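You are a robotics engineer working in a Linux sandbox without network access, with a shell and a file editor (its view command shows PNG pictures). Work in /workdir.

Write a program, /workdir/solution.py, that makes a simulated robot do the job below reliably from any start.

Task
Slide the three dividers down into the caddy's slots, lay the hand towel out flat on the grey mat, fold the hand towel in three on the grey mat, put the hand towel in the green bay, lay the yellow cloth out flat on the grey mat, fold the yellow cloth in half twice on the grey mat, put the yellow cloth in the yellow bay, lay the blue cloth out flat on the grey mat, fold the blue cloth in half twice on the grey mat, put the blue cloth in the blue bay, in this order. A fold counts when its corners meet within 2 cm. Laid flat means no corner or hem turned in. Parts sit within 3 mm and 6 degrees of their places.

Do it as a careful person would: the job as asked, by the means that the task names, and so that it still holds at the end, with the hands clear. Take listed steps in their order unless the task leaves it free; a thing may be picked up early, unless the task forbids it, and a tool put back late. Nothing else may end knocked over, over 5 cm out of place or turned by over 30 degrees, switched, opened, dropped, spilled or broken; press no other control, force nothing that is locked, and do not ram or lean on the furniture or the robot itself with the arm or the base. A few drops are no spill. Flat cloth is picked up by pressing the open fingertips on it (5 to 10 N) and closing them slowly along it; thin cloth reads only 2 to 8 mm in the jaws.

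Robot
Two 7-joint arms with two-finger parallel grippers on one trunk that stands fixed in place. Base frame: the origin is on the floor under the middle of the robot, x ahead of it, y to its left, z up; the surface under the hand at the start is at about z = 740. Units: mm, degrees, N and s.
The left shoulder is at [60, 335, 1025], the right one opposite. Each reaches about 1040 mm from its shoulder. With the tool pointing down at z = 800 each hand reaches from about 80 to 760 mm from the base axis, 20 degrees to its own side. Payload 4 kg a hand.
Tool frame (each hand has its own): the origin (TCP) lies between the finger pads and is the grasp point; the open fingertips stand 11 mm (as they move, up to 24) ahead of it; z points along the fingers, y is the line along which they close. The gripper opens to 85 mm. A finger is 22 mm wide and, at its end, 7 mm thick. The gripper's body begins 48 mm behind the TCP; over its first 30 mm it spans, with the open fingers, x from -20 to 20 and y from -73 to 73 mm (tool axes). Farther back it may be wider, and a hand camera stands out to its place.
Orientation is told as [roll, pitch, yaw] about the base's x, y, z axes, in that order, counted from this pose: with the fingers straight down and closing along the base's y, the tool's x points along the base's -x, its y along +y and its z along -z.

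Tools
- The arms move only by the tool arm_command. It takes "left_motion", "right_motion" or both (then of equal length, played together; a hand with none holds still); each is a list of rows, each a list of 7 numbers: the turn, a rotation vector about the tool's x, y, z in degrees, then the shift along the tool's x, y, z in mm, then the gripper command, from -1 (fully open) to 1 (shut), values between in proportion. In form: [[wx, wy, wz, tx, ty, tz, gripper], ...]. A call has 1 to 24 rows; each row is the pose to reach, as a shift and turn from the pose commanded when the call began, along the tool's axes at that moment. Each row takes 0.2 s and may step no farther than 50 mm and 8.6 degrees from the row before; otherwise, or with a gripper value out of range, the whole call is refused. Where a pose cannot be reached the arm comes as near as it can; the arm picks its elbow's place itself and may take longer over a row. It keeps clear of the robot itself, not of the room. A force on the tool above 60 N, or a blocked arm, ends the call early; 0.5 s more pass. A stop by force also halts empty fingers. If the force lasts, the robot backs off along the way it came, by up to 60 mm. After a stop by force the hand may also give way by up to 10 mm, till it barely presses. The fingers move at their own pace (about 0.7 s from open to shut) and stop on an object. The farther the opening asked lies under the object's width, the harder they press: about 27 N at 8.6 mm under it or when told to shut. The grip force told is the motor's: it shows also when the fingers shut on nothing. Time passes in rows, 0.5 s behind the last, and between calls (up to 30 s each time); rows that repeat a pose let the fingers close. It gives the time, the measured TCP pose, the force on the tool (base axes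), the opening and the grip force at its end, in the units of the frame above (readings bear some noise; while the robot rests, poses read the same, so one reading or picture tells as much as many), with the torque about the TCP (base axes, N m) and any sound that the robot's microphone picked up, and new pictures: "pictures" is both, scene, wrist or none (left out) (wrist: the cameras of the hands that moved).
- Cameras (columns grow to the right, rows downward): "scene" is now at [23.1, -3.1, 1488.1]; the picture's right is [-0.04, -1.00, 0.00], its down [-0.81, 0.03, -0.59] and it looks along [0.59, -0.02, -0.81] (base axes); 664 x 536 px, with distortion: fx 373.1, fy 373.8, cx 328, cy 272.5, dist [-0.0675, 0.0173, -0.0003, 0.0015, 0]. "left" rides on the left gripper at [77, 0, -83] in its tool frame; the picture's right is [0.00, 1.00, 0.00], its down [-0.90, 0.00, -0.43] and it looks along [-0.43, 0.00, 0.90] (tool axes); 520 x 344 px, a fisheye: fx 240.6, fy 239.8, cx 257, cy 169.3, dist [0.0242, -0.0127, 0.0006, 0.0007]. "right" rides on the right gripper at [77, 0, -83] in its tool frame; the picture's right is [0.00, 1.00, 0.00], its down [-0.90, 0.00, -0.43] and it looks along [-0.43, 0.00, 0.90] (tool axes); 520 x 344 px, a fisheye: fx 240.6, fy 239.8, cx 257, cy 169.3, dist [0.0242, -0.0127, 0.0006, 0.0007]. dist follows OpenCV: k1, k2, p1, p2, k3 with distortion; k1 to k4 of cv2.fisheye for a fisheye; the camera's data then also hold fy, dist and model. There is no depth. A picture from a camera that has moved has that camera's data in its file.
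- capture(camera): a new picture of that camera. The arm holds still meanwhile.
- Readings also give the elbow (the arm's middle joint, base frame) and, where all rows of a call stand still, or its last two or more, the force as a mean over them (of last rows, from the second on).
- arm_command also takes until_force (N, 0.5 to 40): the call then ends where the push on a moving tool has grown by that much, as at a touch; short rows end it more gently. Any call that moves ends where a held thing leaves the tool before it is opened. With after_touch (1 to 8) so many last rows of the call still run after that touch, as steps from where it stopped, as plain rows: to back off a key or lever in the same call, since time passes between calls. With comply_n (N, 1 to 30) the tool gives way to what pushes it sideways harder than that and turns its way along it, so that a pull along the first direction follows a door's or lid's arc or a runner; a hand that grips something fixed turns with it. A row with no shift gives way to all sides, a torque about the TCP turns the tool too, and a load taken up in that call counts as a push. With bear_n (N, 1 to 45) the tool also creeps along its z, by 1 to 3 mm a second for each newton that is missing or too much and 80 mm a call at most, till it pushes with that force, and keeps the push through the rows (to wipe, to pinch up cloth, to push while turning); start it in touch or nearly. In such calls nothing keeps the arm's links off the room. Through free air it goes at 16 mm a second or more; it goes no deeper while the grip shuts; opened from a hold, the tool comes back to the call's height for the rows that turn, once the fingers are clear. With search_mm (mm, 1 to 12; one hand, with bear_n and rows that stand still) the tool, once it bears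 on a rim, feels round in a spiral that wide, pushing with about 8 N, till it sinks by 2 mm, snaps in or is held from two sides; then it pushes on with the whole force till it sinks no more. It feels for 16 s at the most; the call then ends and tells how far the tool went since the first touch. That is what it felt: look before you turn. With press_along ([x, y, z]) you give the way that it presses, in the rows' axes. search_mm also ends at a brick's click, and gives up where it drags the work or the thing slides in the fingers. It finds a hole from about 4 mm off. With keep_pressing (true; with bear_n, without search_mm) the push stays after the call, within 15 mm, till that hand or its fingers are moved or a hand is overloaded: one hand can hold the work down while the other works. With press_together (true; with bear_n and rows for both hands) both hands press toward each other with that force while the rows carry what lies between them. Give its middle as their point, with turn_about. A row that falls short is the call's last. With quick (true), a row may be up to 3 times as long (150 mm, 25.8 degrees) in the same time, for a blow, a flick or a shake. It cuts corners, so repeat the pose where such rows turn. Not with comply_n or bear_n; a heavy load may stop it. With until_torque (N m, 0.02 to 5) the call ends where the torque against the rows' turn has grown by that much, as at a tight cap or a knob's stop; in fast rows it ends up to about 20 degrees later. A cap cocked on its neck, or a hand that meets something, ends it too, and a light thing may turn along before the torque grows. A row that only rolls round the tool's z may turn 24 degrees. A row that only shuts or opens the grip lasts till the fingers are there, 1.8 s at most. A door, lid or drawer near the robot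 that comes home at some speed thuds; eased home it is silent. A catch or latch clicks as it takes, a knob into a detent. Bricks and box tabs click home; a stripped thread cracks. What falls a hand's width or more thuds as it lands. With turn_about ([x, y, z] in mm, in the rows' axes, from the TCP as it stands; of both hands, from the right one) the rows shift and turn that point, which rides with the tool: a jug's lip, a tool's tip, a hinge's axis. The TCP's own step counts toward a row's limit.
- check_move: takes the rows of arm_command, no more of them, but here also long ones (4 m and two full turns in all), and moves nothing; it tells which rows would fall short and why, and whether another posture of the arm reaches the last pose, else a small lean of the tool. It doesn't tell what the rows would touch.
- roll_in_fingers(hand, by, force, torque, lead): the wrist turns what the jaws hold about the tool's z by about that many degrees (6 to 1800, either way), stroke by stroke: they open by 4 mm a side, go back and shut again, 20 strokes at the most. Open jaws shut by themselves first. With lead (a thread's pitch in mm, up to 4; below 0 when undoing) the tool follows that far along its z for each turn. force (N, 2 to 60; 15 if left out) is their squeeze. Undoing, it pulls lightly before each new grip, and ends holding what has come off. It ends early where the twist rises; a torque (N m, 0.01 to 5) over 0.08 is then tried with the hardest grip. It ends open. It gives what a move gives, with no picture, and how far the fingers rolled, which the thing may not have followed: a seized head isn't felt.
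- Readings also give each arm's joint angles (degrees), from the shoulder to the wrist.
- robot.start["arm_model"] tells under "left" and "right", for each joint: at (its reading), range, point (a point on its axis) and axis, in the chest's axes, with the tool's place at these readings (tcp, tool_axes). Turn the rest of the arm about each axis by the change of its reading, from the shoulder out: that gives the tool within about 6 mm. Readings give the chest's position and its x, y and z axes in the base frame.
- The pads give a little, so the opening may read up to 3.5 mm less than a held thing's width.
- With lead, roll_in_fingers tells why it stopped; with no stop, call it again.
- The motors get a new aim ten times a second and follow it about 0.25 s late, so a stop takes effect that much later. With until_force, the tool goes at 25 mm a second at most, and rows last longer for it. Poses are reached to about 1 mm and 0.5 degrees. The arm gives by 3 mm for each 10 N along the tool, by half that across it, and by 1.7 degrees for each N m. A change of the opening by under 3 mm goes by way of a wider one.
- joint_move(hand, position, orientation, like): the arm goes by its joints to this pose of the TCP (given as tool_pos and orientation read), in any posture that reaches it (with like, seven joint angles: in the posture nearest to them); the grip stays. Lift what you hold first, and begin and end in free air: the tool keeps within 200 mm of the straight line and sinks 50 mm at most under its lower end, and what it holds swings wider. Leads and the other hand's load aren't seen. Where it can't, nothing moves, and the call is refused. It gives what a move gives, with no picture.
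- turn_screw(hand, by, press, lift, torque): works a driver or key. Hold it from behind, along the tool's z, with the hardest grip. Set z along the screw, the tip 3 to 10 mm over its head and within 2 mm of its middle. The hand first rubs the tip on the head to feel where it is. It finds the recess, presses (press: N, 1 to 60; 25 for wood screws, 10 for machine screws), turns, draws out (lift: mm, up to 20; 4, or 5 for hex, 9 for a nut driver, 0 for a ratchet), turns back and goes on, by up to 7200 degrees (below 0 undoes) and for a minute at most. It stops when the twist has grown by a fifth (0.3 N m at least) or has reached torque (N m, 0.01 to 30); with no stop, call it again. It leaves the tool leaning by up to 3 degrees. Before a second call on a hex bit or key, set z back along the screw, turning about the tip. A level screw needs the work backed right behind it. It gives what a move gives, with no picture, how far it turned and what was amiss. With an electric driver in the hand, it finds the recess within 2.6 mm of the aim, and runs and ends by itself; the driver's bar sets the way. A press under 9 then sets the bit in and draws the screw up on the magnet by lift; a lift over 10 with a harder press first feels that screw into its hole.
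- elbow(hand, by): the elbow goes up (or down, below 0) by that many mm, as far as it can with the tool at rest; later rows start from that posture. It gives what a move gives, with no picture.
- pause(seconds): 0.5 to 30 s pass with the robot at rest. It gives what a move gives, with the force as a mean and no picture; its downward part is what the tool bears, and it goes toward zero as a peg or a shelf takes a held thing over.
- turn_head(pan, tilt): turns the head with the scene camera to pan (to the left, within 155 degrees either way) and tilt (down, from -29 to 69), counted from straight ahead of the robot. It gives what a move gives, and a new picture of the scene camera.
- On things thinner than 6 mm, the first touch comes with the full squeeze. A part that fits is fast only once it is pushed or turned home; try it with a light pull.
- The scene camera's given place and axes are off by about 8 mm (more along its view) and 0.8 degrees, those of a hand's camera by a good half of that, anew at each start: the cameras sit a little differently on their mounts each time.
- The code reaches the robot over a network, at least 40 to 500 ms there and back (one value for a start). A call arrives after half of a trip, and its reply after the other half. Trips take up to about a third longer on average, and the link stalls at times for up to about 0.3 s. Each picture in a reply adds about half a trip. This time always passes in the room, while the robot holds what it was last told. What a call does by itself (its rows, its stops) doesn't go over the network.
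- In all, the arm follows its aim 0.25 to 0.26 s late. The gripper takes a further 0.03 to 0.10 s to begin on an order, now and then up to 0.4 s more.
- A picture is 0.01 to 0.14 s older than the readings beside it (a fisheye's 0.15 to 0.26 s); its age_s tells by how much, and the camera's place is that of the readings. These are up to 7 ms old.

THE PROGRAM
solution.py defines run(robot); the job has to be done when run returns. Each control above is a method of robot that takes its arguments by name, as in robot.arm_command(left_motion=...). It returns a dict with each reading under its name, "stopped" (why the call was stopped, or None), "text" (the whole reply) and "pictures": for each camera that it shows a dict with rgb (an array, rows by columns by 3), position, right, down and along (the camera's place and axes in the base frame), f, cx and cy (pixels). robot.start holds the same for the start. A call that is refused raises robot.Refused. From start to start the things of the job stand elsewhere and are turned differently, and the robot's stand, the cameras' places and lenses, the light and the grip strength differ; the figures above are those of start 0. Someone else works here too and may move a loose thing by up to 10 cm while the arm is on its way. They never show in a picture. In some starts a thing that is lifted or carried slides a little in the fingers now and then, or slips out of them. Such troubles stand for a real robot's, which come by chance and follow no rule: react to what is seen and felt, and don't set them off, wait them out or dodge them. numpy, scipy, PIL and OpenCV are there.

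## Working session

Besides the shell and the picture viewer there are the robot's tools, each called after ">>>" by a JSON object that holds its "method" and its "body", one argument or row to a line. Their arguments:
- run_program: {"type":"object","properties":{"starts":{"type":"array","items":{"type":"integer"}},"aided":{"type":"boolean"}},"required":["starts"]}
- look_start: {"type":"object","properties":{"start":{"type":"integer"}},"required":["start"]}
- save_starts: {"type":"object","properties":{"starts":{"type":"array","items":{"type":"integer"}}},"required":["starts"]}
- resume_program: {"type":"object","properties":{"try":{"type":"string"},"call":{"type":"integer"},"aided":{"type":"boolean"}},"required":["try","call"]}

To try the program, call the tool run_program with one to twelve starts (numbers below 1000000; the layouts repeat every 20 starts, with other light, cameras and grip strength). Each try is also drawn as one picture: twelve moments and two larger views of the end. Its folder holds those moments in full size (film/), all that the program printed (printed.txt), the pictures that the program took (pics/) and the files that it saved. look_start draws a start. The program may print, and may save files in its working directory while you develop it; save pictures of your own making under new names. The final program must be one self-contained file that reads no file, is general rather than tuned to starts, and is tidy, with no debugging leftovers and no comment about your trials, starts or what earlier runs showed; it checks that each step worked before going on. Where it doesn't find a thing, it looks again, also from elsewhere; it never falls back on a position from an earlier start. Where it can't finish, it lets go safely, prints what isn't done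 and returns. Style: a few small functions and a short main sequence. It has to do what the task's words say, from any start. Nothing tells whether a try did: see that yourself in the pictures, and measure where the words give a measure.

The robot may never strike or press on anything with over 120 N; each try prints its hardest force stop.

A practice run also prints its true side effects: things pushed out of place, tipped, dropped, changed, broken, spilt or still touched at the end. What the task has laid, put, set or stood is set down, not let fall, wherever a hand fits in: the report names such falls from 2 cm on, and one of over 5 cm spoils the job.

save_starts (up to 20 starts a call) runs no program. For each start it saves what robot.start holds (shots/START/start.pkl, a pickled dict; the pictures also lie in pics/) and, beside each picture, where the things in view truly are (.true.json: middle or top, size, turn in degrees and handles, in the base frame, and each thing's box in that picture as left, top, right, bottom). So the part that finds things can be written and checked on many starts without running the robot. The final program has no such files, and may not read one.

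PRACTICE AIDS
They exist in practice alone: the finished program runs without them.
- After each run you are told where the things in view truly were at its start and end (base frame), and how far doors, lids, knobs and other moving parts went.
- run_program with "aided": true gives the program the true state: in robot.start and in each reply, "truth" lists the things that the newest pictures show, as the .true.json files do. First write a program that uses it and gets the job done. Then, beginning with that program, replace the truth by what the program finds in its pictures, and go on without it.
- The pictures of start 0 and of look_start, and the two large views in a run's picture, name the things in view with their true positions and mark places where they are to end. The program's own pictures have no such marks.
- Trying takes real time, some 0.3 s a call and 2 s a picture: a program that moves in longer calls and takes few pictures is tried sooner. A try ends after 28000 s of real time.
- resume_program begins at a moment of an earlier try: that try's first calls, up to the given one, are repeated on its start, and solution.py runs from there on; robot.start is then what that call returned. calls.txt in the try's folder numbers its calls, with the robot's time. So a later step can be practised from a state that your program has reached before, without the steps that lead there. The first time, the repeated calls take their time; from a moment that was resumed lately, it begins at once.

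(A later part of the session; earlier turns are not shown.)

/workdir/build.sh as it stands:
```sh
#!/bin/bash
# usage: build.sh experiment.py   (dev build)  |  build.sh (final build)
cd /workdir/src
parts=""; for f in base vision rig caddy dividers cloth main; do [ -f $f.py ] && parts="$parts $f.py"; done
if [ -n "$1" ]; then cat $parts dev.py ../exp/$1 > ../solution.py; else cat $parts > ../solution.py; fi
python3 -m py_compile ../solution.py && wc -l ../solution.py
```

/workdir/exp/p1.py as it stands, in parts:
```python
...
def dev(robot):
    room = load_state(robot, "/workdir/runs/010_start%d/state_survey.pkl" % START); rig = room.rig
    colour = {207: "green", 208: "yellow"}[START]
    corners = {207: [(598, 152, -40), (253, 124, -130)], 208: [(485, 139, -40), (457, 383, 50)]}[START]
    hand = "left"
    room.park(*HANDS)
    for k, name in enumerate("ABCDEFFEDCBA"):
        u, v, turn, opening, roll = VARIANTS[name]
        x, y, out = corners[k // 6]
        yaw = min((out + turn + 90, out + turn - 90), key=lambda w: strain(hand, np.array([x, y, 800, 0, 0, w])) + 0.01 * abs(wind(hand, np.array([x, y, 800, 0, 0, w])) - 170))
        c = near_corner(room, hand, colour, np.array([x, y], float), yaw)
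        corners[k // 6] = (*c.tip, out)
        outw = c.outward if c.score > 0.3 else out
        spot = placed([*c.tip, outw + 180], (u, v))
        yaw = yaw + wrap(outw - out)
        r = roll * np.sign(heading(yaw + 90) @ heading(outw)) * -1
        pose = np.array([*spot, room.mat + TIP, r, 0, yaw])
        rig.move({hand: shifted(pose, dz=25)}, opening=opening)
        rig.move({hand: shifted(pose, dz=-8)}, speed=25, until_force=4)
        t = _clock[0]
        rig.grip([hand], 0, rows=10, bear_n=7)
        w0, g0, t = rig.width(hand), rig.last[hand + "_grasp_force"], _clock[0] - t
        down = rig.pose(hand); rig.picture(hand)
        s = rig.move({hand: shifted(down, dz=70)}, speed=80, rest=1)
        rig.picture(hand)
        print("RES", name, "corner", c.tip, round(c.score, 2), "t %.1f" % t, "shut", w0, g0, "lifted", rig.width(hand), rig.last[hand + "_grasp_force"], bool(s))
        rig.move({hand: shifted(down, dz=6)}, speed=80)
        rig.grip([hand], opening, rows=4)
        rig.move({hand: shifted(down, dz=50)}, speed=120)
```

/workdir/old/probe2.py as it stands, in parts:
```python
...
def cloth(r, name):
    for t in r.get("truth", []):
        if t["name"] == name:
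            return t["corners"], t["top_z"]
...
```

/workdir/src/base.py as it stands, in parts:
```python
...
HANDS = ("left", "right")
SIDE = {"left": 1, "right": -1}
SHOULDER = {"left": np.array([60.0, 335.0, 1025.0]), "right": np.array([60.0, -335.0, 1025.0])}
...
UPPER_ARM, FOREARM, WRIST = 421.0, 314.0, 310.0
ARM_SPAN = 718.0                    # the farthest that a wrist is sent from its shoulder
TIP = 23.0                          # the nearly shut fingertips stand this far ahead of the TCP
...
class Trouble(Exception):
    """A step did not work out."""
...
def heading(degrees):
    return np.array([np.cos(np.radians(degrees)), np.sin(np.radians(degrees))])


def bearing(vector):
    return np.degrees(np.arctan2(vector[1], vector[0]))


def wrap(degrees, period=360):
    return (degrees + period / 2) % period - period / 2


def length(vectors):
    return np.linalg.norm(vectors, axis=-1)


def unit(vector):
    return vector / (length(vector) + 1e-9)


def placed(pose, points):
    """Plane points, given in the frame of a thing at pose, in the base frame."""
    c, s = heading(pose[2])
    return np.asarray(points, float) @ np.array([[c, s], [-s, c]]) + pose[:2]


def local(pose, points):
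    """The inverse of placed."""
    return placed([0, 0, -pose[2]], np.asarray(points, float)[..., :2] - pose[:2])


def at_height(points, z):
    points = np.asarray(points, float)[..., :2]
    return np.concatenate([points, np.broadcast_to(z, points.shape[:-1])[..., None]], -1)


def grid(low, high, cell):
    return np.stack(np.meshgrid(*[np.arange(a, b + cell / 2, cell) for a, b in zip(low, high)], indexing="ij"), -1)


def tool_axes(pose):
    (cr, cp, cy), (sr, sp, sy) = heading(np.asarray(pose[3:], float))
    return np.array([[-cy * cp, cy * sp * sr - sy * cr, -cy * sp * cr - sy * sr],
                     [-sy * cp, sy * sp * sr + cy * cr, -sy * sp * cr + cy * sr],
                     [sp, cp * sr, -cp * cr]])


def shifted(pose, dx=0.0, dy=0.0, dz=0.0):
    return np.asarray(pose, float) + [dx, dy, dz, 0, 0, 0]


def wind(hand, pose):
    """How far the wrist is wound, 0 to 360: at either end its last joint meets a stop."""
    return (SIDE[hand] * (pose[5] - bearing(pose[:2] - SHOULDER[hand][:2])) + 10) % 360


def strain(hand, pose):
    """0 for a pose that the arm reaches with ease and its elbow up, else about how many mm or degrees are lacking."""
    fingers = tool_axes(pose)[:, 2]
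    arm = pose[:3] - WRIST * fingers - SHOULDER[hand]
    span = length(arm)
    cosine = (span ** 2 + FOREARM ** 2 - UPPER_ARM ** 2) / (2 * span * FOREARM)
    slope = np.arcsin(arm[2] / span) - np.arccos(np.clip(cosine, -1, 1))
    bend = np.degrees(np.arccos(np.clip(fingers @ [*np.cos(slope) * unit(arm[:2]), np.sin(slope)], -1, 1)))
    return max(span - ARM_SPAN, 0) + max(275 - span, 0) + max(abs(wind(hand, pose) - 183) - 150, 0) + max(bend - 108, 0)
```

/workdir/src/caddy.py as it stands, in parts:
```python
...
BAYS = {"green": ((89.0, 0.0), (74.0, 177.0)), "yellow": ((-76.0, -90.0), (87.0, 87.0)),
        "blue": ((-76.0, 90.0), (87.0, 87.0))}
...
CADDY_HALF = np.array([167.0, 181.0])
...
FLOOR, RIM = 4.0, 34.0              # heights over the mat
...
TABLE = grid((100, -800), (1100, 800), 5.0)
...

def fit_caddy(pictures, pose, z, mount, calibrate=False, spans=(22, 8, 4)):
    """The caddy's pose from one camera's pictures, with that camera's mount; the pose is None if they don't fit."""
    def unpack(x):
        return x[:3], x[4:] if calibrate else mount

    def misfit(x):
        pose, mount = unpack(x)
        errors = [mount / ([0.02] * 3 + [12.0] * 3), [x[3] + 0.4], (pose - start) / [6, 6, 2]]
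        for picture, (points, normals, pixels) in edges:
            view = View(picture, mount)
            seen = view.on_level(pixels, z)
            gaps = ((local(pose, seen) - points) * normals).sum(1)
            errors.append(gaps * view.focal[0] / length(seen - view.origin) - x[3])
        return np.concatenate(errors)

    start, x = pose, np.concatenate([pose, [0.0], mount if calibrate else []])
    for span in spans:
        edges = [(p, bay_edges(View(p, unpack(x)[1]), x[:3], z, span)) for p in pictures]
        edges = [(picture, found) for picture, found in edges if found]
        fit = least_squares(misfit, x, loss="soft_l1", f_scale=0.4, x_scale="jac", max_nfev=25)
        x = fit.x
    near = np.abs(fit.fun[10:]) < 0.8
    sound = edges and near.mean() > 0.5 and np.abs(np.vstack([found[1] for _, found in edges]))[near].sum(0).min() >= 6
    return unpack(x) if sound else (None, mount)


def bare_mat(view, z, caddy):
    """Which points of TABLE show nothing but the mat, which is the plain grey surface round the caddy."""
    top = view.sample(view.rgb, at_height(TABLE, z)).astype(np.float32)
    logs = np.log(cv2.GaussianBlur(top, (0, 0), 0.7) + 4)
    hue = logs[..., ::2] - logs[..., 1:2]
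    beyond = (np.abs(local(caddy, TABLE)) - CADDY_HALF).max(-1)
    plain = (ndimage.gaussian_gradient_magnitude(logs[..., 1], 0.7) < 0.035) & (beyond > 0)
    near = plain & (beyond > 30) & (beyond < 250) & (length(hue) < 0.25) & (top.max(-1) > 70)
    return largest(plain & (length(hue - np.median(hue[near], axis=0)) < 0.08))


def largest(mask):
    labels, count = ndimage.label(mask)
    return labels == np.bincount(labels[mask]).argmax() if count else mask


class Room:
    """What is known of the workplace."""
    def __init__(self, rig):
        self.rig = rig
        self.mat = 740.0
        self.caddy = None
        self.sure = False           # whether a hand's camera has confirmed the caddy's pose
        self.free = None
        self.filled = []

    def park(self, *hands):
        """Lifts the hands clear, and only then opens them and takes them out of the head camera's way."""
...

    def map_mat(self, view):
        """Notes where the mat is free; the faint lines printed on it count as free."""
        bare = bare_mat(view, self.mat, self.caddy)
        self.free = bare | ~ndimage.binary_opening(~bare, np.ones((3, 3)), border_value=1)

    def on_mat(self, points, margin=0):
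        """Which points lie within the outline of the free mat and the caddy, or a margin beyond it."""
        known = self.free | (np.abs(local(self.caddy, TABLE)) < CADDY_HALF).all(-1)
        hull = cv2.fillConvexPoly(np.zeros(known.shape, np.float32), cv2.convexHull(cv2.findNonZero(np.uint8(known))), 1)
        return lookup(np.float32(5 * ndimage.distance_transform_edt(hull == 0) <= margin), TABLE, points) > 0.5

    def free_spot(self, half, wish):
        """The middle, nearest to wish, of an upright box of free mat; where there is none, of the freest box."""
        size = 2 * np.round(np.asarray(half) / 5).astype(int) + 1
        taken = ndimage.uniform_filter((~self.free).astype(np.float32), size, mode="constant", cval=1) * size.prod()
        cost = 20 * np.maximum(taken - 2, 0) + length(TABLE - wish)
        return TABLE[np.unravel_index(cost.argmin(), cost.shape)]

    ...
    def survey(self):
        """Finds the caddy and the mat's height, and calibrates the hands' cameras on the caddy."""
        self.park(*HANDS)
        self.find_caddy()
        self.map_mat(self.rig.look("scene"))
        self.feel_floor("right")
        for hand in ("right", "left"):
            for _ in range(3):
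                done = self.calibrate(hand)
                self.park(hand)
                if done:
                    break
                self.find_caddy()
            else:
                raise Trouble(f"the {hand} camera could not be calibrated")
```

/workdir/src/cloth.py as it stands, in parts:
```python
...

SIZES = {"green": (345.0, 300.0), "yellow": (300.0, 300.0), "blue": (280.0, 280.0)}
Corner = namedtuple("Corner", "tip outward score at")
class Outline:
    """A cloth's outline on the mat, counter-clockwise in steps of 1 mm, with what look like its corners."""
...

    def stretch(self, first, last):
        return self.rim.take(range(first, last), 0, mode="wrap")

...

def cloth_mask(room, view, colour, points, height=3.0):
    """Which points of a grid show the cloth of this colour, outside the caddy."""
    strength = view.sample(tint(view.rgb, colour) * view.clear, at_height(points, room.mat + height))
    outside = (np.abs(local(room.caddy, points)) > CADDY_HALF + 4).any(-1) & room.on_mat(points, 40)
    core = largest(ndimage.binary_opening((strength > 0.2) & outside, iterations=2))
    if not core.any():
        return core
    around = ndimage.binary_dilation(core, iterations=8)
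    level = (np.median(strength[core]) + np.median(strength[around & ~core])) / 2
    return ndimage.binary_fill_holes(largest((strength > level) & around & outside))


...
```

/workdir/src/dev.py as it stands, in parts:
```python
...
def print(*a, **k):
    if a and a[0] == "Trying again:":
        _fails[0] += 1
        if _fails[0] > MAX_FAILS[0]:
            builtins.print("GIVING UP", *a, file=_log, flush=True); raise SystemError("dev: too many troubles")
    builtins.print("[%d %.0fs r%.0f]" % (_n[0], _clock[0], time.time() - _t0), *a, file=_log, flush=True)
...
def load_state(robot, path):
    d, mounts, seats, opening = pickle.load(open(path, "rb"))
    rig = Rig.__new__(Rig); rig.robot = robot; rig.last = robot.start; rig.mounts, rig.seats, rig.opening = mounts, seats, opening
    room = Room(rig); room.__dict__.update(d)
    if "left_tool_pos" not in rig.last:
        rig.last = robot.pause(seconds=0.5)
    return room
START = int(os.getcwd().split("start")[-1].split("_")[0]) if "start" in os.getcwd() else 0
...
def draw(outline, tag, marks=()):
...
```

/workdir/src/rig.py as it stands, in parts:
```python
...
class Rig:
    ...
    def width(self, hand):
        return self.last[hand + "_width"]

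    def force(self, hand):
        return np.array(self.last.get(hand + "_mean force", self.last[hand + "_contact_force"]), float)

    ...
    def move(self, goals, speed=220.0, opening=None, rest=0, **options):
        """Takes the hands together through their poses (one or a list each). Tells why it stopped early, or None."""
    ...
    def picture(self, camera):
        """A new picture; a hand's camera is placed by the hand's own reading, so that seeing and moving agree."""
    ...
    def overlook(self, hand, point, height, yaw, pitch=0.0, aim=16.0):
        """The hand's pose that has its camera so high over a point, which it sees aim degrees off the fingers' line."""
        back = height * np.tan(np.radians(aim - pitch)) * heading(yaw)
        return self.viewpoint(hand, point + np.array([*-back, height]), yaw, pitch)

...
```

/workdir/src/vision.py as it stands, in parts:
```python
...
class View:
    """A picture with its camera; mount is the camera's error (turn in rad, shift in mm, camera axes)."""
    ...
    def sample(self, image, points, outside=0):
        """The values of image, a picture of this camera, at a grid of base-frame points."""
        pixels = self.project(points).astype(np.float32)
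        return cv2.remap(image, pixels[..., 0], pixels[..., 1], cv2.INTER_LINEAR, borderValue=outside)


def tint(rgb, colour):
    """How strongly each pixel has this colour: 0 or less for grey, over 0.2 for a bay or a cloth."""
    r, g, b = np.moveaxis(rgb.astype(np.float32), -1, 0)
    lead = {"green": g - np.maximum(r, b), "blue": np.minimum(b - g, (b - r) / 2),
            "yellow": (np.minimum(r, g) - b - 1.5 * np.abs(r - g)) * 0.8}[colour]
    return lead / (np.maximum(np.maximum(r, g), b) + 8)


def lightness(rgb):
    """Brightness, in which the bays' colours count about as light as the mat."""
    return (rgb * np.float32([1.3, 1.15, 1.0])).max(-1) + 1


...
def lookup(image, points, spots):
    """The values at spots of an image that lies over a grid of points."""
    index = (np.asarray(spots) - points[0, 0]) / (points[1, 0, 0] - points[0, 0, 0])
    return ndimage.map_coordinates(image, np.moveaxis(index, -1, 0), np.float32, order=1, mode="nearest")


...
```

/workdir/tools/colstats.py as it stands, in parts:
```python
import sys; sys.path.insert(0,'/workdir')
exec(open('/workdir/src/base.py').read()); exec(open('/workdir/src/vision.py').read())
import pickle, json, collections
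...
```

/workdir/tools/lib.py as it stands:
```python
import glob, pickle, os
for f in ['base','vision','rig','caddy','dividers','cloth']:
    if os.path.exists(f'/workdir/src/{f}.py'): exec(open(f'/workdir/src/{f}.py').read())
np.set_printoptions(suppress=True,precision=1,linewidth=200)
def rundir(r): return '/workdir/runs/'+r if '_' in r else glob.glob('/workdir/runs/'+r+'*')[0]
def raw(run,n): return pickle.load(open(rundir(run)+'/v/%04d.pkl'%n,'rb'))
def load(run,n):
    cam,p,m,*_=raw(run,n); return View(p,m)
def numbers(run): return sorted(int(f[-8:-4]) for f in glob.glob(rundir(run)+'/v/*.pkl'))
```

View /workdir/view/a.png

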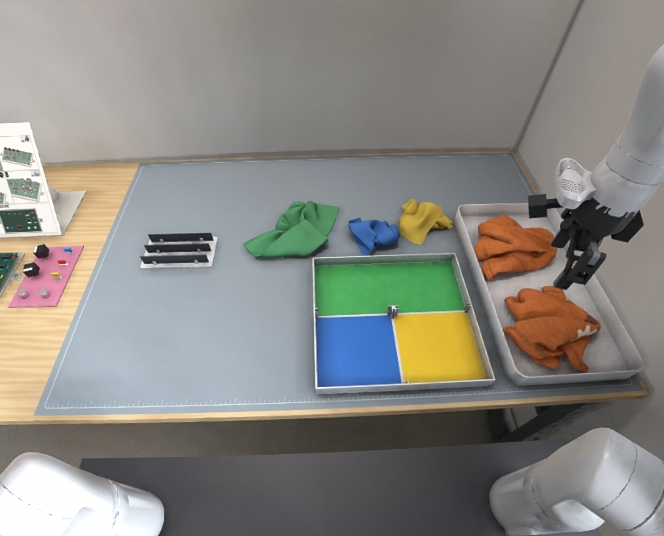

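```bash
cd /workdir && cat >> tools/lib.py <<'EOF'
def room_of(run):
    d, mounts, seats, opening = pickle.load(open(rundir(run)+'/state_survey.pkl','rb'))
    room = Room(None); room.__dict__.update(d); return room
EOF
cat > tools/t_scene.py <<'EOF'
exec(open('/workdir/tools/lib.py').read())
np.set_printoptions(precision=2)
def hues(rgb):
    logs = np.log(rgb + 4.0); return logs[..., ::2] - logs[..., 1:2]
for s in (106,111,119,201,202,203,204,205,206,207,208,209):
    run='010_start%d'%s; room=room_of(run)
    for n in (4,)+((35,) if s>200 and s!=202 else ()):
        v=load(run,n); top=v.sample(v.rgb,at_height(TABLE,room.mat+8)); ok=v.sample(v.clear,at_height(TABLE,room.mat+8))>.5
        h=hues(top); m=np.median(h[room.free&ok],0); out=[]
        for c in BAYS:
            k=(tint(top,c)>.15)&(TABLE[...,0]>630)&ok&(TABLE[...,1]<300)
            out.append(np.median(h[k],0)-m if k.sum()>50 else None)
        k=(TABLE[...,1]>620)&(TABLE[...,1]<640)&(TABLE[...,0]>300)&(TABLE[...,0]<420)&ok
        o=(length(TABLE-(635,-509))<40)&ok
        print(s,n,'mat',m,*out,'wood',np.median(h[k],0)-m if k.any() else None,'or',np.median(h[o],0)-m if o.any() else None)
EOF
python3 tools/t_scene.py
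cat > tools/t_scene2.py <<'EOF'
exec(open('/workdir/tools/lib.py').read())
src=open('/workdir/src/caddy.py').read().replace("(pose - start) / [6, 6, 2]","(pose - start) / [.05, .05, .02]")
exec(src)
for s,ns in ((207,(107,110)),(208,(77,80)),(201,(78,81)),(204,(78,81)),(209,(139,142)),(205,(49,52))):
    run='010_start%d'%s; room=room_of(run)
    p=raw(run,4)[1]
    pose,mount=fit_caddy([p],room.caddy,room.mat+FLOOR,np.zeros(6),True,(30,12,6,5))
    print(s,pose,room.caddy,mount*([57.3]*3+[1]*3))
    colour=["green","yellow","blue"][s%3]; pts=grid((200,-20),(650,620),1.)
    res=[]
    for v in (View(raw(run,ns[0])[1]),View(raw(run,ns[0])[1],mount),load(run,ns[1])):
        o=Outline(cloth_mask(room,v,colour,pts),pts); res.append(o)
        print('   ',o.middle,np.array(cv2.minAreaRect(np.float32(o.rim))[1]),o.area,[round(c.score,2) for c in o.corners[:4]])
EOF
python3 tools/t_scene2.py
```

```text
106 4 mat [-0.07  0.04] [-0.47 -0.38] [ 0.21 -0.86] [-0.4   0.42] wood [ 0.21 -0.3 ] or [ 0.64 -0.6 ]
111 4 mat [-0.07  0.01] [-0.47 -0.39] [ 0.25 -0.91] [-0.39  0.42] wood [ 0.19 -0.29] or [ 0.66 -0.64]
119 4 mat [-0.05  0.01] [-0.46 -0.36] [ 0.2  -0.85] [-0.41  0.4 ] wood [ 0.17 -0.28] or [ 0.6 -0.6]
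201 4 mat [-0.02 -0.01] [-0.47 -0.38] [ 0.2  -0.88] [-0.41  0.43] wood [ 0.2  -0.29] or [ 0.61 -0.6 ]
201 35 mat [ 0.05 -0.05] [-0.48 -0.4 ] None [-0.41  0.45] wood None or None
202 4 mat [-0.05  0.04] [-0.48 -0.38] [ 0.22 -0.88] [-0.4   0.42] wood [ 0.18 -0.28] or [ 0.62 -0.61]
203 4 mat [-0.06  0.01] [-0.47 -0.37] [ 0.2  -0.85] [-0.41  0.4 ] wood [ 0.19 -0.29] or [ 0.58 -0.6 ]
203 35 mat [-0.06  0.02] [-0.47 -0.37] [ 0.21 -0.88] [-0.42  0.44] wood None or None
204 4 mat [-0.05 -0.03] [-0.46 -0.37] [ 0.19 -0.86] [-0.41  0.41] wood [ 0.16 -0.27] or [ 0.61 -0.62]
204 35 mat [-0.11  0.02] [-0.47 -0.38] [ 0.21 -0.86] [-0.41  0.44] wood None or None
205 4 mat [-0.11  0.07] [-0.48 -0.38] [ 0.21 -0.87] [-0.41  0.42] wood [ 0.21 -0.29] or [ 0.62 -0.6 ]
205 35 mat [-0.1   0.06] [-0.48 -0.39] [ 0.23 -0.9 ] [-0.42  0.45] wood None or [ 0.62 -0.61]
206 4 mat [-0.06  0.03] [-0.47 -0.38] [ 0.22 -0.87] [-0.41  0.43] wood [ 0.21 -0.3 ] or [ 0.63 -0.6 ]
206 35 mat [-0.05  0.03] [-0.48 -0.39] [ 0.23 -0.91] [-0.43  0.45] wood None or None
207 4 mat [-0.14  0.1 ] [-0.48 -0.37] [ 0.21 -0.85] [-0.41  0.4 ] wood [ 0.2  -0.29] or [ 0.6  -0.59]
207 35 mat [-0.16  0.11] [-0.49 -0.37] [ 0.23 -0.88] [-0.43  0.44] wood None or None
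208 4 mat [-0.11  0.05] [-0.48 -0.38] [ 0.22 -0.87] [-0.41  0.42] wood [ 0.22 -0.32] or [ 0.62 -0.6 ]
208 35 mat [-0.11  0.03] None [ 0.23 -0.9 ] [-0.43  0.46] wood None or None
209 4 mat [-0.07  0.03] [-0.47 -0.36] [ 0.21 -0.85] [-0.42  0.4 ] wood [ 0.18 -0.29] or [ 0.61 -0.6 ]
209 35 mat [-0.08  0.05] [-0.46 -0.35] [ 0.21 -0.87] [-0.42  0.43] wood None or None
207 [ 442.2 -164.9   -0.1] [ 442.2 -164.9   -0.1] [-0.5 -0.2 -0.  -8.6 -4.5 20.9]
    [416.  253.8] [351.6 247.4] 84951.0 [np.float64(0.92), np.float64(0.85), np.float64(0.62), np.float64(0.43)]
    [418.6 259.8] [343.2 242.7] 81339.0 [np.float64(0.87), np.float64(0.86), np.float64(0.77), np.float64(0.36)]
    [419.  261.1] [350.1 246. ] 84452.0 [np.float64(0.94), np.float64(0.91), np.float64(0.62), np.float64(0.62)]
208 [ 441.8 -165.2   -0.2] [ 441.8 -165.2   -0.2] [ 0.6  0.2 -0.2  0.2  2.   8.6]
    [345.1 253.4] [250.3 250.6] 60629.0 [np.float64(0.83), np.float64(0.53), np.float64(0.45), np.float64(0.0)]
    [352.8 248.1] [249.2 248.5] 59796.0 [np.float64(0.76), np.float64(0.59), np.float64(0.51), np.float64(0.0)]
    [350.8 247.6] [249.2 252.4] 60261.0 [np.float64(0.93), np.float64(0.46), np.float64(0.01), np.float64(0.01)]
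201 [ 442.2 -164.8   -0.1] [ 442.2 -164.8   -0.1] [-0.2 -0.6  0.7 13.2 -2.3  4.1]
    [398.9 211.1] [249.1 341.7] 70321.0 [np.float64(0.74), np.float64(0.63), np.float64(0.43), np.float64(0.03)]
    [401.6 208.5] [250.4 341.5] 70676.0 [np.float64(0.64), np.float64(0.62), np.float64(0.44), np.float64(0.02)]
    [396.2 206.2] [247.1 342. ] 71212.0 [np.float64(0.9), np.float64(0.88), np.float64(0.43), np.float64(0.02)]
204 [ 442.1 -165.1   -0.3] [ 442.1 -165.1   -0.3] [-0.4 -0.5  0.2 15.7 -6.8 -2.3]
    [398.6 216.7] [245.7 340.2] 71550.0 [np.float64(0.72), np.float64(0.53), np.float64(0.51), np.float64(0.0)]
    [399.7 211. ] [248.5 342.2] 72608.0 [np.float64(0.65), np.float64(0.56), np.float64(0.51), np.float64(0.0)]
    [395.  209.7] [245.4 343. ] 73217.0 [np.float64(0.9), np.float64(0.87), np.float64(0.63), np.float64(0.09)]
209 [ 441.9 -165.2   -0.5] [ 441.9 -165.2   -0.5] [0.3 0.4 0.8 4.1 3.7 4.4]
    [415.6 435.5] [256.2 121.9] 29377.0 [np.float64(0.84), np.float64(0.75), np.float64(0.71), np.float64(0.11)]
    [425.2 426.6] [256.2 121.6] 29367.0 [np.float64(0.85), np.float64(0.76), np.float64(0.66), np.float64(0.08)]
    [415.4 424.1] [255.8 124.4] 30380.0 [np.float64(0.95), np.float64(0.55), np.float64(0.49), np.float64(0.03)]
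205 [ 442.1 -164.7   -0.1] [ 442.1 -164.7   -0.1] [-0.5  0.2  0.5 -8.  -1.3 13.2]
    [394.7 301.1] [253.4 240.9] 48269.0 [np.float64(0.91), np.float64(0.05), np.float64(0.04), np.float64(0.0)]
    [393.5 302.4] [247.7 237.5] 46556.0 [np.float64(0.95), np.float64(0.06), np.float64(0.04), np.float64(0.0)]
    [392.3 302.3] [249.7 237.3] 45392.0 [np.float64(0.97), np.float64(0.1), np.float64(0.04), np.float64(0.0)]
```

```bash
cd /workdir && python3 - <<'EOF'
import re
b=open('src/base.py').read()
i=b.index('def strain(')
b=b[:i]+'''def limbs(hand, pose):
    """Where the wrist and the elbow are, with the elbow up."""
    wrist = pose[:3] - WRIST * tool_axes(pose)[:, 2]
    arm = wrist - SHOULDER[hand]
    span = length(arm)
    cosine = (span ** 2 + UPPER_ARM ** 2 - FOREARM ** 2) / (2 * span * UPPER_ARM)
    slope = np.arcsin(arm[2] / span) + np.arccos(np.clip(cosine, -1, 1))
    return wrist, SHOULDER[hand] + UPPER_ARM * np.array([*np.cos(slope) * unit(arm[:2]), np.sin(slope)])


def strain(hand, pose):
    """0 for a pose that the arm reaches with ease and its elbow up, else about how many mm or degrees are lacking."""
    wrist, elbow = limbs(hand, pose)
    span, bend = length(wrist - SHOULDER[hand]), np.degrees(np.arccos(unit(pose[:3] - wrist) @ unit(wrist - elbow)))
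    return max(span - ARM_SPAN, 0) + max(275 - span, 0) + max(abs(wind(hand, pose) - 183) - 150, 0) + max(bend - 108, 0)


def balls(hand, pose):
    """Balls, as rows of middle and radius, that cover a gripper behind its fingers, its camera and its arm."""
    wrist, elbow = limbs(hand, pose)
    tool = np.array([(0, 45, -55, 28), (0, -45, -55, 28), (77, 0, -85, 35), (0, 0, -110, 48), (0, 0, -175, 52), (0, 0, -240, 56)], float)
    tool[:, :3] = pose[:3] + tool[:, :3] @ tool_axes(pose).T
    return np.vstack([tool, np.linspace([*wrist, 62], [*elbow, 80], 5), np.linspace([*SHOULDER[hand], 70], [*elbow, 80], 4, False)])


def fingertips(pose, sign=1):
    """The pose of the fingertips from the TCP's; with sign -1 the other way round."""
    return shifted(pose, *sign * TIP * tool_axes(pose)[:, 2])


def leaning(aims, table, roll_cost=1.0):
    """Poses that have the hands' fingertips at their aims, leaning no more than they must to reach and to keep apart.

    Also gives a measure of what is lacking still.
    """
    def poses(leans):
        return {hand: fingertips(np.add(aim, [0, 0, 0, *lean, 0]), -1) for (hand, aim), lean in zip(aims.items(), leans.reshape(-1, 2))}

    def misfit(leans):
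        lacks, covers = [], []
        for hand, pose in poses(leans).items():
            covers.append(balls(hand, pose))
            lacks += [strain(hand, pose), (table + covers[-1][:, 3] - covers[-1][:, 2]).max()]
        if len(covers) > 1:
            left, right = covers[0][:, None], covers[1]
            lacks.append((left[..., 3] + right[:, 3] - length(left[..., :3] - right[:, :3])).max())
        return np.concatenate([np.clip(lacks, 0, None), (leans.reshape(-1, 2) * [roll_cost, 1]).ravel() / 4])

    fit = least_squares(misfit, np.full(2 * len(aims), 0.5), diff_step=0.01, max_nfev=20)
    return poses(fit.x), length(fit.fun)
'''
open('src/base.py','w').write(b)

v=open('src/vision.py').read()
v=v.replace('''def lightness(rgb):''','''def hues(rgb):
    """Each pixel's red and blue against its green, which light and shade leave as they are."""
    logs = np.log(rgb + np.float32(4))
    return logs[..., ::2] - logs[..., 1:2]


def lightness(rgb):''')
open('src/vision.py','w').write(v)

c=open('src/caddy.py').read()
c=c.replace('''    top = view.sample(view.rgb, at_height(TABLE, z)).astype(np.float32)
    logs = np.log(cv2.GaussianBlur(top, (0, 0), 0.7) + 4)
    hue = logs[..., ::2] - logs[..., 1:2]
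    beyond = (np.abs(local(caddy, TABLE)) - CADDY_HALF).max(-1)
    plain = (ndimage.gaussian_gradient_magnitude(logs[..., 1], 0.7) < 0.035) & (beyond > 0)''','''    top = cv2.GaussianBlur(view.sample(view.rgb, at_height(TABLE, z)).astype(np.float32), (0, 0), 0.7)
    hue, beyond = hues(top), (np.abs(local(caddy, TABLE)) - CADDY_HALF).max(-1)
    plain = (ndimage.gaussian_gradient_magnitude(np.log(top[..., 1] + 4), 0.7) < 0.035) & (beyond > 0)''')
c=c.replace('''def fit_caddy(pictures, pose, z, mount, calibrate=False, spans=(22, 8, 4)):''','''def fit_caddy(pictures, pose, z, mount, calibrate=False, spans=(22, 8, 4), doubt=6.0):''')
c=c.replace("(pose - start) / [6, 6, 2]","(pose - start) * [1, 1, 3] / doubt")
c=c.replace('''        self.free = None
''','''        self.free = None            # where on TABLE the mat shows
        self.blocked = np.zeros(TABLE.shape[:2], bool)      # where the cloth in hand has no room
''')
c=c.replace('''    def map_mat(self, view):
        """Notes where the mat is free; the faint lines printed on it count as free."""
        bare = bare_mat(view, self.mat, self.caddy)
        self.free = bare | ~ndimage.binary_opening(~bare, np.ones((3, 3)), border_value=1)
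''','''    def map_mat(self, view, hidden=False):
        """Notes where the mat is free, its faint printed lines included. What lies under a cloth is as it was."""
        bare = bare_mat(view, self.mat, self.caddy)
        self.free = bare | ~ndimage.binary_opening(~bare, np.ones((3, 3)), border_value=1)
        self.blocked = np.where(hidden, self.blocked, ~self.free) | (np.abs(local(self.caddy, TABLE)) < CADDY_HALF + 3).all(-1)
''')
c=c.replace("(~self.free).astype(np.float32), size","np.float32(self.blocked), size")
c=c.replace('''                raise Trouble(f"the {hand} camera could not be calibrated")
''','''                raise Trouble(f"the {hand} camera could not be calibrated")
        self.calibrate_head()

    def calibrate_head(self):
        rig = self.rig
        rig.mounts["scene"] = fit_caddy([rig.picture("scene")], self.caddy, self.mat + FLOOR, np.zeros(6), True, (30, 12, 6), 0.05)[1]
''')
open('src/caddy.py','w').write(c)

k=open('src/cloth.py').read()
head=k[:k.index('def cloth_mask(')]
head=head.replace('''SIZES = {"green": (345.0, 300.0), "yellow": (300.0, 300.0), "blue": (280.0, 280.0)}''','''SIZES = {"green": (350.0, 246.0), "yellow": (250.0, 250.0), "blue": (250.0, 250.0)}
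HUES = {"green": (-0.475, -0.38), "yellow": (0.215, -0.87), "blue": (-0.415, 0.43)}     # against the mat's''')
head=head.replace('''    def stretch(self, first, last):''','''    def box(self, yaw=0.0):
        """The least rectangle round the cloth: its pose, turned as near to yaw as it can be, and its sides."""
        middle, _, turn = cv2.minAreaRect(np.float32(self.rim))
        pose = np.array([*middle, yaw + wrap(turn - yaw, 90)])
        return pose, np.ptp(local(pose, self.rim), axis=0)

    def gap(self):
        """How far the outline falls short of that rectangle at the most."""
        corners = cv2.boxPoints(cv2.minAreaRect(np.float32(self.rim)))
        border = np.linspace(corners, np.roll(corners, 1, 0), 30).reshape(-1, 1, 2)
        return length(border - self.rim).min(1).max()

    def stretch(self, first, last):''')
open('src/cloth.py','w').write(head+'''def likeness(room, view, colour):
    """For each pixel: 0 if it has the mat's hue, 1 if it has this cloth's, under a half for all else."""
    hue, table = hues(view.rgb), at_height(TABLE, room.mat)
    mat = np.median(view.sample(hue, table)[room.free & (view.sample(view.clear, table) > 0.9)], axis=0)
    along, across = np.moveaxis(local([*mat, bearing(HUES[colour])], hue) / length(HUES[colour]), -1, 0)
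    return np.float32(along - 1.5 * np.maximum(np.abs(across) - 0.15, 0)) * view.clear


def cloth_mask(room, view, colour, points, height=3.0):
    """Which points of a grid show the cloth of this colour, outside the caddy."""
    like = view.sample(likeness(room, view, colour), at_height(points, room.mat + height))
    outside = (np.abs(local(room.caddy, points)) > CADDY_HALF + 4).any(-1) & room.on_mat(points, 60)
    core = largest(ndimage.binary_opening((like > 0.7) & outside, iterations=2))
    return ndimage.binary_fill_holes(largest((like > 0.48) & ndimage.binary_dilation(core, iterations=5) & outside))


def spot_cloth(room, colour):
    """A cloth's outline as the head's camera sees it, with the hands out of the way."""
    room.park(*HANDS)
    for turn in (None, (25, 50), (-25, 50), (0, 55)):
        if turn:
            room.rig.last = room.rig.robot.turn_head(pan=turn[0], tilt=turn[1])
        view = room.rig.look("scene")
        mask = cloth_mask(room, view, colour, TABLE, 5)
        if mask.sum() > 100:
            room.map_mat(view, ndimage.binary_dilation(mask, iterations=5))
            return Outline(mask, TABLE)
    raise Trouble(f"the {colour} cloth is not to be seen")


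def view_cloth(room, colour):
    """A cloth's outline as a hand's camera sees it from above."""
    rig, outline = room.rig, spot_cloth(room, colour)
    hand = min(HANDS, key=lambda h: length(outline.middle - SHOULDER[h][:2]))
    for margin in (30, 60, 90):
        poses = []
        for yaw in range(0, 360, 15):
            low, high = np.percentile(local([0, 0, yaw], outline.rim), (0, 100), axis=0)
            middle, half = placed([0, 0, yaw], (low + high) / 2), (high - low) / 2 + margin
            for pitch in (0, 10, 20):
                poses.append(rig.overlook(hand, at_height(middle, room.mat), max(2.25 * half[0], 1.3 * half[1], 230), yaw, pitch, 9))
        pose = min(poses, key=lambda p: 10 * strain(hand, p) + p[2] + 2 * abs(p[4] - 10) + 0.2 * abs(wind(hand, p) - 150))
        rig.swing(hand, pose)
        rig.move({hand: pose}, rest=1)
        view, points = rig.look(hand), grid(outline.middle - 330, outline.middle + 330, 1.0)
        mask = cloth_mask(room, view, colour, points)
        if mask.sum() < 2000:
            outline = spot_cloth(room, colour)
            continue
        outline = Outline(mask, points)
        outline.view = view
        if view.sample(cv2.erode(view.clear, np.ones((7, 7)), borderValue=0), at_height(outline.rim, room.mat + 3)[None]).min() > 0.5:
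            break
    return outline


# ---------------------------------------------------------------- handling cloth

WORK = np.array([410.0, 150.0])     # cloth is laid out as near to here as there is room
Grip = namedtuple("Grip", "aim outward cost")
STYLE = {"kind": "side", "inset": 17, "opening": 50, "roll": 4, "force": 7}


def grips_at(room, hand, point, outward):
    """The two ways for a hand to pinch at a point, with the fingers closing along outward, and what speaks against each."""
    under = placed([*point, outward], grid((-1, -1), (1, 1), 0.25) * (STYLE["opening"] / 2 + 13, 14))
    cramped = 100 * lookup(np.float32(room.blocked), TABLE, under).mean()
    aims = [np.array([*point, room.mat, k * STYLE["roll"], 0, outward + k * 90]) for k in (1, -1)]
    return [Grip(aim, outward, cramped + leaning({hand: aim}, room.mat, 20)[1]) for aim in aims]


def carry(room, course, speed=200.0, **options):
    """Takes the fingertips through a course of aims; a wrist that would meet its stop turns less. Tells why it stopped, or None."""
    goals = {}
    for aims in course:
        for hand, aim in aims.items():
            before = goals.setdefault(hand, [room.rig.pose(hand)])[-1]
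            turn, swing = wrap(aim[5] - before[5]), wrap(np.diff([bearing(p[:2] - SHOULDER[hand][:2]) for p in (before, aim)])[0])
            wound = wind(hand, before) + SIDE[hand] * (turn - swing)
            aim[5] += SIDE[hand] * (np.clip(wound, 38, 328) - wound)
        poses, lack = leaning(aims, room.mat)
        if lack > 20: print("lack", lack, aims, poses)
        for hand, pose in poses.items():
            goals[hand].append(pose)
    return room.rig.move({hand: poses[1:] for hand, poses in goals.items()}, speed, **options)


def tips(rig, hands):
    return {hand: fingertips(rig.pose(hand)) * [1, 1, 1, 0, 0, 1] for hand in hands}


def pinch(room, aims):
    """Presses the open fingertips on the cloth and shuts them slowly."""
    rig, opening = room.rig, STYLE["opening"]
    poses = leaning(aims, room.mat, 20)[0]
    for hand in sorted(poses, key=lambda h: h != "left"):
        rig.swing(hand, shifted(poses[hand], dz=110))
    rig.move({hand: shifted(pose, dz=36) for hand, pose in poses.items()}, opening=opening)
    rig.move({hand: shifted(pose, dz=2) for hand, pose in poses.items()}, speed=25, until_force=4)
    rig.grip(poses, opening, rows=5, bear_n=STYLE["force"])
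    pressed = {h: (rig.pose(h) - p)[:3].round(1).tolist() + [rig.force(h)[2]] for h, p in poses.items()}
    t = _clock[0]
    rig.grip(poses, 0, rows=10, bear_n=STYLE["force"])
    shut = {h: (rig.width(h), rig.last[h + "_grasp_force"]) for h in poses}
    t = _clock[0] - t
    for hand in poses: rig.picture(hand)
    rig.move({hand: shifted(rig.pose(hand), dz=18) for hand in poses}, speed=60, rest=1)
    for h in poses: print("PINCH", h, STYLE, "tilt", poses[h][3:5], "pressed", pressed[h], "t %.1f" % t, "shut", shut[h], "lifted", rig.width(h), rig.last[h + "_grasp_force"])
    check_hold(rig, poses)


def check_hold(rig, hands):
    if min(rig.width(hand) for hand in hands) < 1.0:
        raise Trouble("the cloth is not in the fingers")


def release(room, hands, way):
    """Opens the fingers and leaves along way, which strokes the pinched hem out."""
    rig = room.rig
    rig.grip(hands, 36, rows=2)
    ahead = STYLE.get("stroke", 0) * heading(way)
    rig.move({hand: [shifted(rig.pose(hand), *ahead, 12), shifted(rig.pose(hand), *ahead, 120)] for hand in hands}, speed=150)


def put_down(room):
    """Lowers what the hands still hold, and lets go."""
    rig = room.rig
    hands = [hand for hand in HANDS if rig.opening[hand] == 0]
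    if any(rig.width(hand) > 1 for hand in hands):
        carry(room, [{hand: np.array([*aim[:2], min(aim[2], room.mat + 45), *aim[3:]]) for hand, aim in tips(rig, hands).items()}])
    if hands:
        release(room, hands, 0)


def spread_by_one(room, colour, hand, aim):
    """Lets the cloth hang from one pinch and draws it out along the mat."""
    pinch(room, {hand: aim})
    hang = np.hypot(*SIZES[colour]) - 10
    middle = room.free_spot((120, hang / 2 + 40), WORK)
    start, end = (np.array([middle[0], middle[1] + k * hang / 2 + 25 * (k > 0), room.mat + z, 0, 0, aim[5] + wrap(-aim[5], 180)])
                  for k, z in ((-1, hang + 15), (1, 12)))
    lifted = np.array([*aim[:2] + (start - aim)[:2] * 0.15, start[2] + 25, 0, 0, aim[5]])
    carry(room, [{hand: a} for a in ((aim + lifted) / 2, lifted, (lifted + start) / 2, start)], rest=3)
    check_hold(room.rig, [hand])
    carry(room, [{hand: a} for a in np.linspace(start, end, 5)[1:]], 170)
    release(room, [hand], 90)


def abreast(middle, z, line, span, yaws):
    """Aims for both hands, span apart on a line that points from the right one to the left one."""
    return {hand: np.array([*middle + SIDE[hand] * span / 2 * heading(line), z, 0, 0, line + yaws[hand]]) for hand in HANDS}


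def spread_by_two(room, colour, aims):
    """Lets the cloth hang from two pinches, draws it taut between them and lays it out along the mat."""
    rig, (long, short) = room.rig, SIZES[colour]
    pinch(room, aims)
    apart, middle = (aims["left"] - aims["right"])[:2], (aims["left"] + aims["right"])[:2] / 2
    line, span, top = bearing(apart), max(length(apart) - 30, 90), room.mat + long + 30
    yaws = {hand: 90 + 180 * (wrap(aims[hand][5] - line) < 0) for hand in HANDS}
    spot = room.free_spot((short / 2 + 15, long / 2 + 35), WORK)
    carry(room, [abreast(middle + (spot - middle) * k ** 3, room.mat + (top - room.mat) * min(1.6 * k, 1), line + (90 - line) * k ** 2, span, yaws)
                 for k in (0.3, 0.6, 0.8, 1)], rest=1)
    check_hold(rig, HANDS)
    carry(room, [abreast(spot, top, 90, np.hypot(long, short), yaws)], 25, until_force=2)
    check_hold(rig, HANDS)
    span = length(np.subtract(*tips(rig, HANDS).values())[:3]) - 8
    print("taut", span, [rig.force(h) for h in HANDS])
    rig.picture("scene")
    way, line, depth = STYLE["way"], 90, short
    if long > short and span < short + 10:
        way, line, depth = 90, 180, long
    hem = STYLE["hem"]
    start, end = spot - (depth / 2 + 25) * heading(way), spot + (depth / 2 - hem) * heading(way)
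    course = [abreast(spot, top, 90, span, yaws), abreast((spot + start) / 2, top, (90 + line) / 2, span, yaws)]
    course += [abreast(start + (end - start) * k, room.mat + 10 + (depth - hem + 10) * (1 - k), line, span, yaws) for k in np.linspace(0, 1, 5)]
    carry(room, course[:3], rest=2)
    carry(room, course[3:], 150)
    release(room, HANDS, way)


def corner_grips(room, hand, corner, toward):
    """Ways to pinch a corner; toward is where the other hand pinches."""
    if STYLE["kind"] == "bis" or corner.score < 0.15:
        return grips_at(room, hand, corner.tip - (STYLE["inset"] + 3) * heading(corner.outward), corner.outward)
    turn = min((45, -45), key=lambda k: abs(heading(corner.outward + k) @ unit(toward - corner.tip)) * (1 if STYLE["kind"] == "side" else -1))
    return grips_at(room, hand, corner.tip - STYLE["inset"] * heading(corner.outward + turn) - 15 * heading(corner.outward - turn), corner.outward + turn)


def pair_grips(room, a, b):
    """The best aims for both hands at two corners, and what speaks against them."""
    if (a.tip - b.tip) @ heading(bearing(a.tip + b.tip) + 80) < 0:
        a, b = b, a
    line, aims, cost = bearing(a.tip - b.tip), {}, 0
    for hand, corner, toward in (("left", a, b.tip), ("right", b, a.tip)):
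        def later(grip):
            return grip.cost + 0.2 * strain(hand, np.array([410, 230 + 130 * SIDE[hand], 950, 0, 0, 180 + 180 * (wrap(grip.aim[5] - line) < 0)]))
        grip = min(corner_grips(room, hand, corner, toward), key=later)
        aims[hand], cost = grip.aim, cost + grip.cost
    return aims, cost + leaning(aims, room.mat, 20)[1]


def promise(colour, outline, a, b):
    """How likely lifting two corners is to spread the cloth."""
    (long, short), span = SIZES[colour], length(a.tip - b.tip)
    straight = min((a.at - b.at) % len(outline.rim), (b.at - a.at) % len(outline.rim)) < span + 12
    edge = 8 if straight and abs(span - long) < 14 else 3 if straight and abs(span - short) < 14 else 0.3 if span > long + 14 else 1
    return (a.score + 0.1) * (b.score + 0.1) * edge * (span > 130)


def spread_step(room, colour, outline, rng):
    corners = outline.corners[:6]
    pairs = sorted(((promise(colour, outline, a, b) * rng.uniform(0.7, 1.3), a, b) for i, a in enumerate(corners) for b in corners[:i]), key=lambda p: -p[0])
    plans = []
    for worth, a, b in pairs[:4]:
        aims, cost = pair_grips(room, a, b)
        plans.append((worth * np.exp(-cost / 25), aims, (a.score, b.score), cost))
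    for corner in corners[:3]:
        hand, grip = min(((h, g) for h in HANDS for g in corner_grips(room, h, corner, outline.middle)), key=lambda hg: hg[1].cost)
        plans.append((0.25 * (corner.score + 0.1) * rng.uniform(0.7, 1.3) * np.exp(-grip.cost / 25), {hand: grip.aim}, (corner.score,), grip.cost))
    worth, aims, scores, cost = max(plans, key=lambda plan: plan[0])
    print("PLAN", round(worth, 2), np.round(scores, 2).tolist(), round(cost), aims)
    draw(outline, "%s%d w%d s%d" % (STYLE["kind"], STYLE["inset"], STYLE["way"], STYLE["stroke"]), aims.values())
    if len(aims) == 2:
        spread_by_two(room, colour, aims)
    else:
        spread_by_one(room, colour, *aims.popitem())


def grab_heap(room, colour, outline):
    depth = ndimage.distance_transform_edt(outline.mask)
    point = outline.grid[np.unravel_index(depth.argmax(), depth.shape)]
    hand, grip = min(((h, g) for h in HANDS for way in (0, 45, 90, 135) for g in grips_at(room, h, point, way)), key=lambda hg: hg[1].cost)
    draw(outline, "heap", [point])
    spread_by_one(room, colour, hand, grip.aim)


def lies_flat(colour, outline):
    return np.abs(np.sort(outline.box()[1])[::-1] - SIZES[colour]).max() < 9 and outline.gap() < 7


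def fold(room, outline, way, flap, hands):
    """Turns a flap of this depth over along way."""
    rig = room.rig
    frame, sides = outline.box(way)
    inset, opening = STYLE["inset"], STYLE["opening"]
    options = []
    for order in (hands, hands[::-1]):
        offsets = [0] if len(hands) == 1 else [sides[1] / 2 - 15, 15 - sides[1] / 2]
        aims = {hand: min(grips_at(room, hand, placed(frame, (inset - sides[0] / 2, v)), frame[2] + 180), key=lambda g: g.cost).aim for hand, v in zip(order, offsets)}
        options.append((leaning(aims, room.mat, 20)[1], aims))
    lack, aims = min(options, key=lambda o: o[0])
    print("FOLD", frame, sides, lack, aims)
    draw(outline, "fold %s%d s%d" % (STYLE["kind"], inset, STYLE["stroke"]), aims.values())
    pinch(room, aims)
    rig.picture("scene")
    travel = 2 * flap - opening - 2 * inset + 4
    course = [{hand: shifted(aim * [1, 1, 1, 0, 0, 1], *travel * k * heading(frame[2]), 10 + travel * h) for hand, aim in aims.items()}
              for k, h in ((0.12, 0.2), (0.3, 0.33), (0.5, 0.37), (0.7, 0.3), (0.88, 0.15), (1, 0.02))]
    carry(room, course, 100, rest=1)
    for hand in hands: rig.picture(hand)
    release(room, hands, frame[2])


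def shift_bundle(room, outline, way, spot):
    rig = room.rig
    frame, sides = outline.box(way + 180)
    grip = min(grips_at(room, "left", placed(frame, (STYLE["inset"] - sides[0] / 2, 0)), frame[2] + 180), key=lambda g: g.cost)
    draw(outline, "pick %d/%d" % (STYLE["inset"], STYLE["opening"]), [grip.aim])
    pinch(room, {"left": grip.aim})
    hem = STYLE["inset"] + STYLE["opening"] / 2
    hang, aim = sides[0] - hem, grip.aim * [1, 1, 1, 0, 0, 1]
    carry(room, [{"left": shifted(aim, *hang * k * heading(frame[2]), z)} for k, z in ((0.2, 0.7 * hang), (0.6, hang + 20), (0.6, hang + 70))], 100, rest=2)
    rig.picture("scene"); rig.picture("left")
    start, end = spot - (sides[0] / 2 + 10) * heading(way), spot + (sides[0] / 2 - hem) * heading(way)
    carry(room, [{"left": np.array([*p, room.mat + z, 0, 0, aim[5]])} for p, z in ((start, hang + 60), (start, hang + 25), (end, 14))], 100)
    release(room, ["left"], way)
''')
EOF
cat > exp/e2.py <<'EOF'
STYLES = [("bis", 11, 44, 5), ("bis", 19, 62, 4), ("bis", 35, 56, 0), ("side", 17, 50, 4), ("side", 32, 48, 0), ("along", 32, 48, 0)]
def begin(robot):
    room = load_state(robot, "/workdir/runs/010_start%d/state_survey.pkl" % START)
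    room.park(*HANDS); room.calibrate_head()
    return room
def look(room, colour, tag):
    o = view_cloth(room, colour)
    print("SEEN", tag, "area", o.area, "box", *o.box(), "gap %.1f" % o.gap())
    return o
def dev(robot):
    room = begin(robot); rig = room.rig; rng = np.random.default_rng(START)
    colour = ["green", "yellow", "blue"][START % 3 if START > 200 else {106: 0, 111: 1, 119: 2}[START]]
    def style(options=STYLES):
        STYLE.update(zip(("kind", "inset", "opening", "roll"), options[rng.integers(len(options))]))
        STYLE.update(force=int(rng.choice([6, 10])), way=int(rng.choice([0, 180])), stroke=int(rng.choice([0, 30])))
        STYLE["hem"] = (STYLE["inset"] + STYLE["opening"] / 2) * (0.7 if STYLE["kind"] == "bis" else 1) if STYLE["kind"] != "along" else 15
    flats, first = 0, True
    while _clock[0] < 620:
        try:
            o = look(room, colour, "spread"); style()
            if first:
                STYLE.update(opening=70, roll=0); first = False
                grab_heap(room, colour, o); continue
            flat = lies_flat(colour, o); flats += flat
            if flat and flats >= 2 and (colour != "green" or o.box(90)[1][0] > 300):
                style(STYLES[3:5])
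                if colour == "green":
                    fold(room, o, 90, 115, HANDS); o = look(room, colour, "fold1")
                    fold(room, o, -90, 117, HANDS if START % 2 else ("left",))
                else:
                    fold(room, o, 180, 125, HANDS); o = look(room, colour, "fold1")
                    style(STYLES[3:5]); fold(room, o, 90, 125, ("left",))
                for k in range(2):
                    o = look(room, colour, "bundle")
                    style([("side", 25, 70, 4), ("side", 17, 50, 5), ("side", 32, 85, 3)])
                    shift_bundle(room, o, 180 if colour == "green" else int(rng.choice([0, 90, 180])), np.array([420.0, 260.0]))
                continue
            spread_step(room, colour, o, rng)
        except Trouble as t:
            print("trouble:", t); put_down(room)
    draw(look(room, colour, "end"), "end")
EOF
./build.sh e2.py; cat > tools/t_lean.py <<'EOF'
exec(open('/workdir/tools/lib.py').read())
import time
for aims in ({"left":[520,390,741,0,0,180],"right":[295,385,741,0,0,0]},{"left":[520,75,741,0,0,180],"right":[295,75,741,0,0,0]},{"left":[295,75,741,0,0,180],"right":[520,75,741,0,0,180]},
 {"left":[295,60,1100,0,0,180],"right":[520,60,1100,0,0,180]},{"left":[295,400,751,0,0,180],"right":[520,400,751,0,0,180]},{"left":[520,60,1100,0,0,180],"right":[295,60,1100,0,0,0]},
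 {"left":[260,390,1000,0,0,90],"right":[260,80,1000,0,0,-90]},{"right":[753,-295,1200,0,0,180]},{"left":[470,200,741,0,0,180],"right":[375,200,741,0,0,0]},{"left":[300,300,741,0,0,90],"right":[300,80,741,0,0,-90]}):
    t=time.time(); p,l=leaning({h:np.array(a,float) for h,a in aims.items()},741,20 if list(aims.values())[0][2]==741 else 1); print({h:q[3:5] for h,q in p.items()},round(l,1),round(time.time()-t,3))
for s,n in ((207,110),(208,80),(209,142),(203,35)):
    run='010_start%d'%s; room=room_of(run); colour=["green","yellow","blue"][s%3]; pts=grid((200,-320),(850,620),1.)
    o=Outline(cloth_mask(room,load(run,n),colour,pts),pts); print(o.box(),o.gap(),[round(c.score,2) for c in o.corners])
    o=Outline(cloth_mask(room,load(run,4),colour,TABLE),TABLE); print(o.box(),o.area)
EOF
python3 tools/t_lean.py
```

```text
1306 ../solution.py
{'left': array([0.1, 5.8]), 'right': array([ 2.8, -4.7])} 23.0 0.071
{'left': array([0., 0.]), 'right': array([0., 0.])} 0.0 0.02
{'left': array([0., 0.]), 'right': array([0., 0.])} 0.0 0.022
{'left': array([0., 0.]), 'right': array([-1.7,  2. ])} 0.7 0.085
{'left': array([ 1.3, -4.1]), 'right': array([-22.6,  14.4])} 6.8 0.134
{'left': array([ 0.9, -0.2]), 'right': array([ 1.1, -0.3])} 0.4 0.112
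{'left': array([0., 0.]), 'right': array([0., 0.])} 0.0 0.023
{'right': array([-1.7, 27.1])} 6.8 0.057
{'left': array([ 0., -4.]), 'right': array([ 0. , -5.4])} 1.7 0.15
{'left': array([  0.1, -16.1]), 'right': array([ 0., 10.])} 4.8 0.136
(array([418.8, 260.9,   4.6]), array([353.1, 248.8])) 8.340693729272086 [np.float64(0.93), np.float64(0.85), np.float64(0.74), np.float64(0.58)]
(array([730.9,  39.5, -40.2]), array([280.8, 171. ])) 35775.0
(array([351.2, 247.7,   6.7]), array([245.5, 245.9])) 12.827110441662352 [np.float64(0.95), np.float64(0.77), np.float64(0.41), np.float64(0.01), np.float64(0.0)]
(array([ 751.7, -287.9,   30.3]), array([141.6, 158.5])) 16750.0
(array([416.4, 423.9, -24.8]), array([123.6, 254.9])) 9.452397689364288 [np.float64(0.95), np.float64(0.56), np.float64(0.5), np.float64(0.03)]
(array([ 715.4, -148.3,   17.2]), array([126.1, 123.1])) 12550.0
(array([ 644.5, -193.6,  -15.8]), array([123. , 157.1])) 39.370913514815356 [np.float64(0.57), np.float64(0.25), np.float64(0.12), np.float64(0.0), np.float64(0.0), np.float64(0.0), np.float64(0.0)]
(array([ 681.4, -202.4,   16. ]), array([128.4, 124.4])) 12825.0
```

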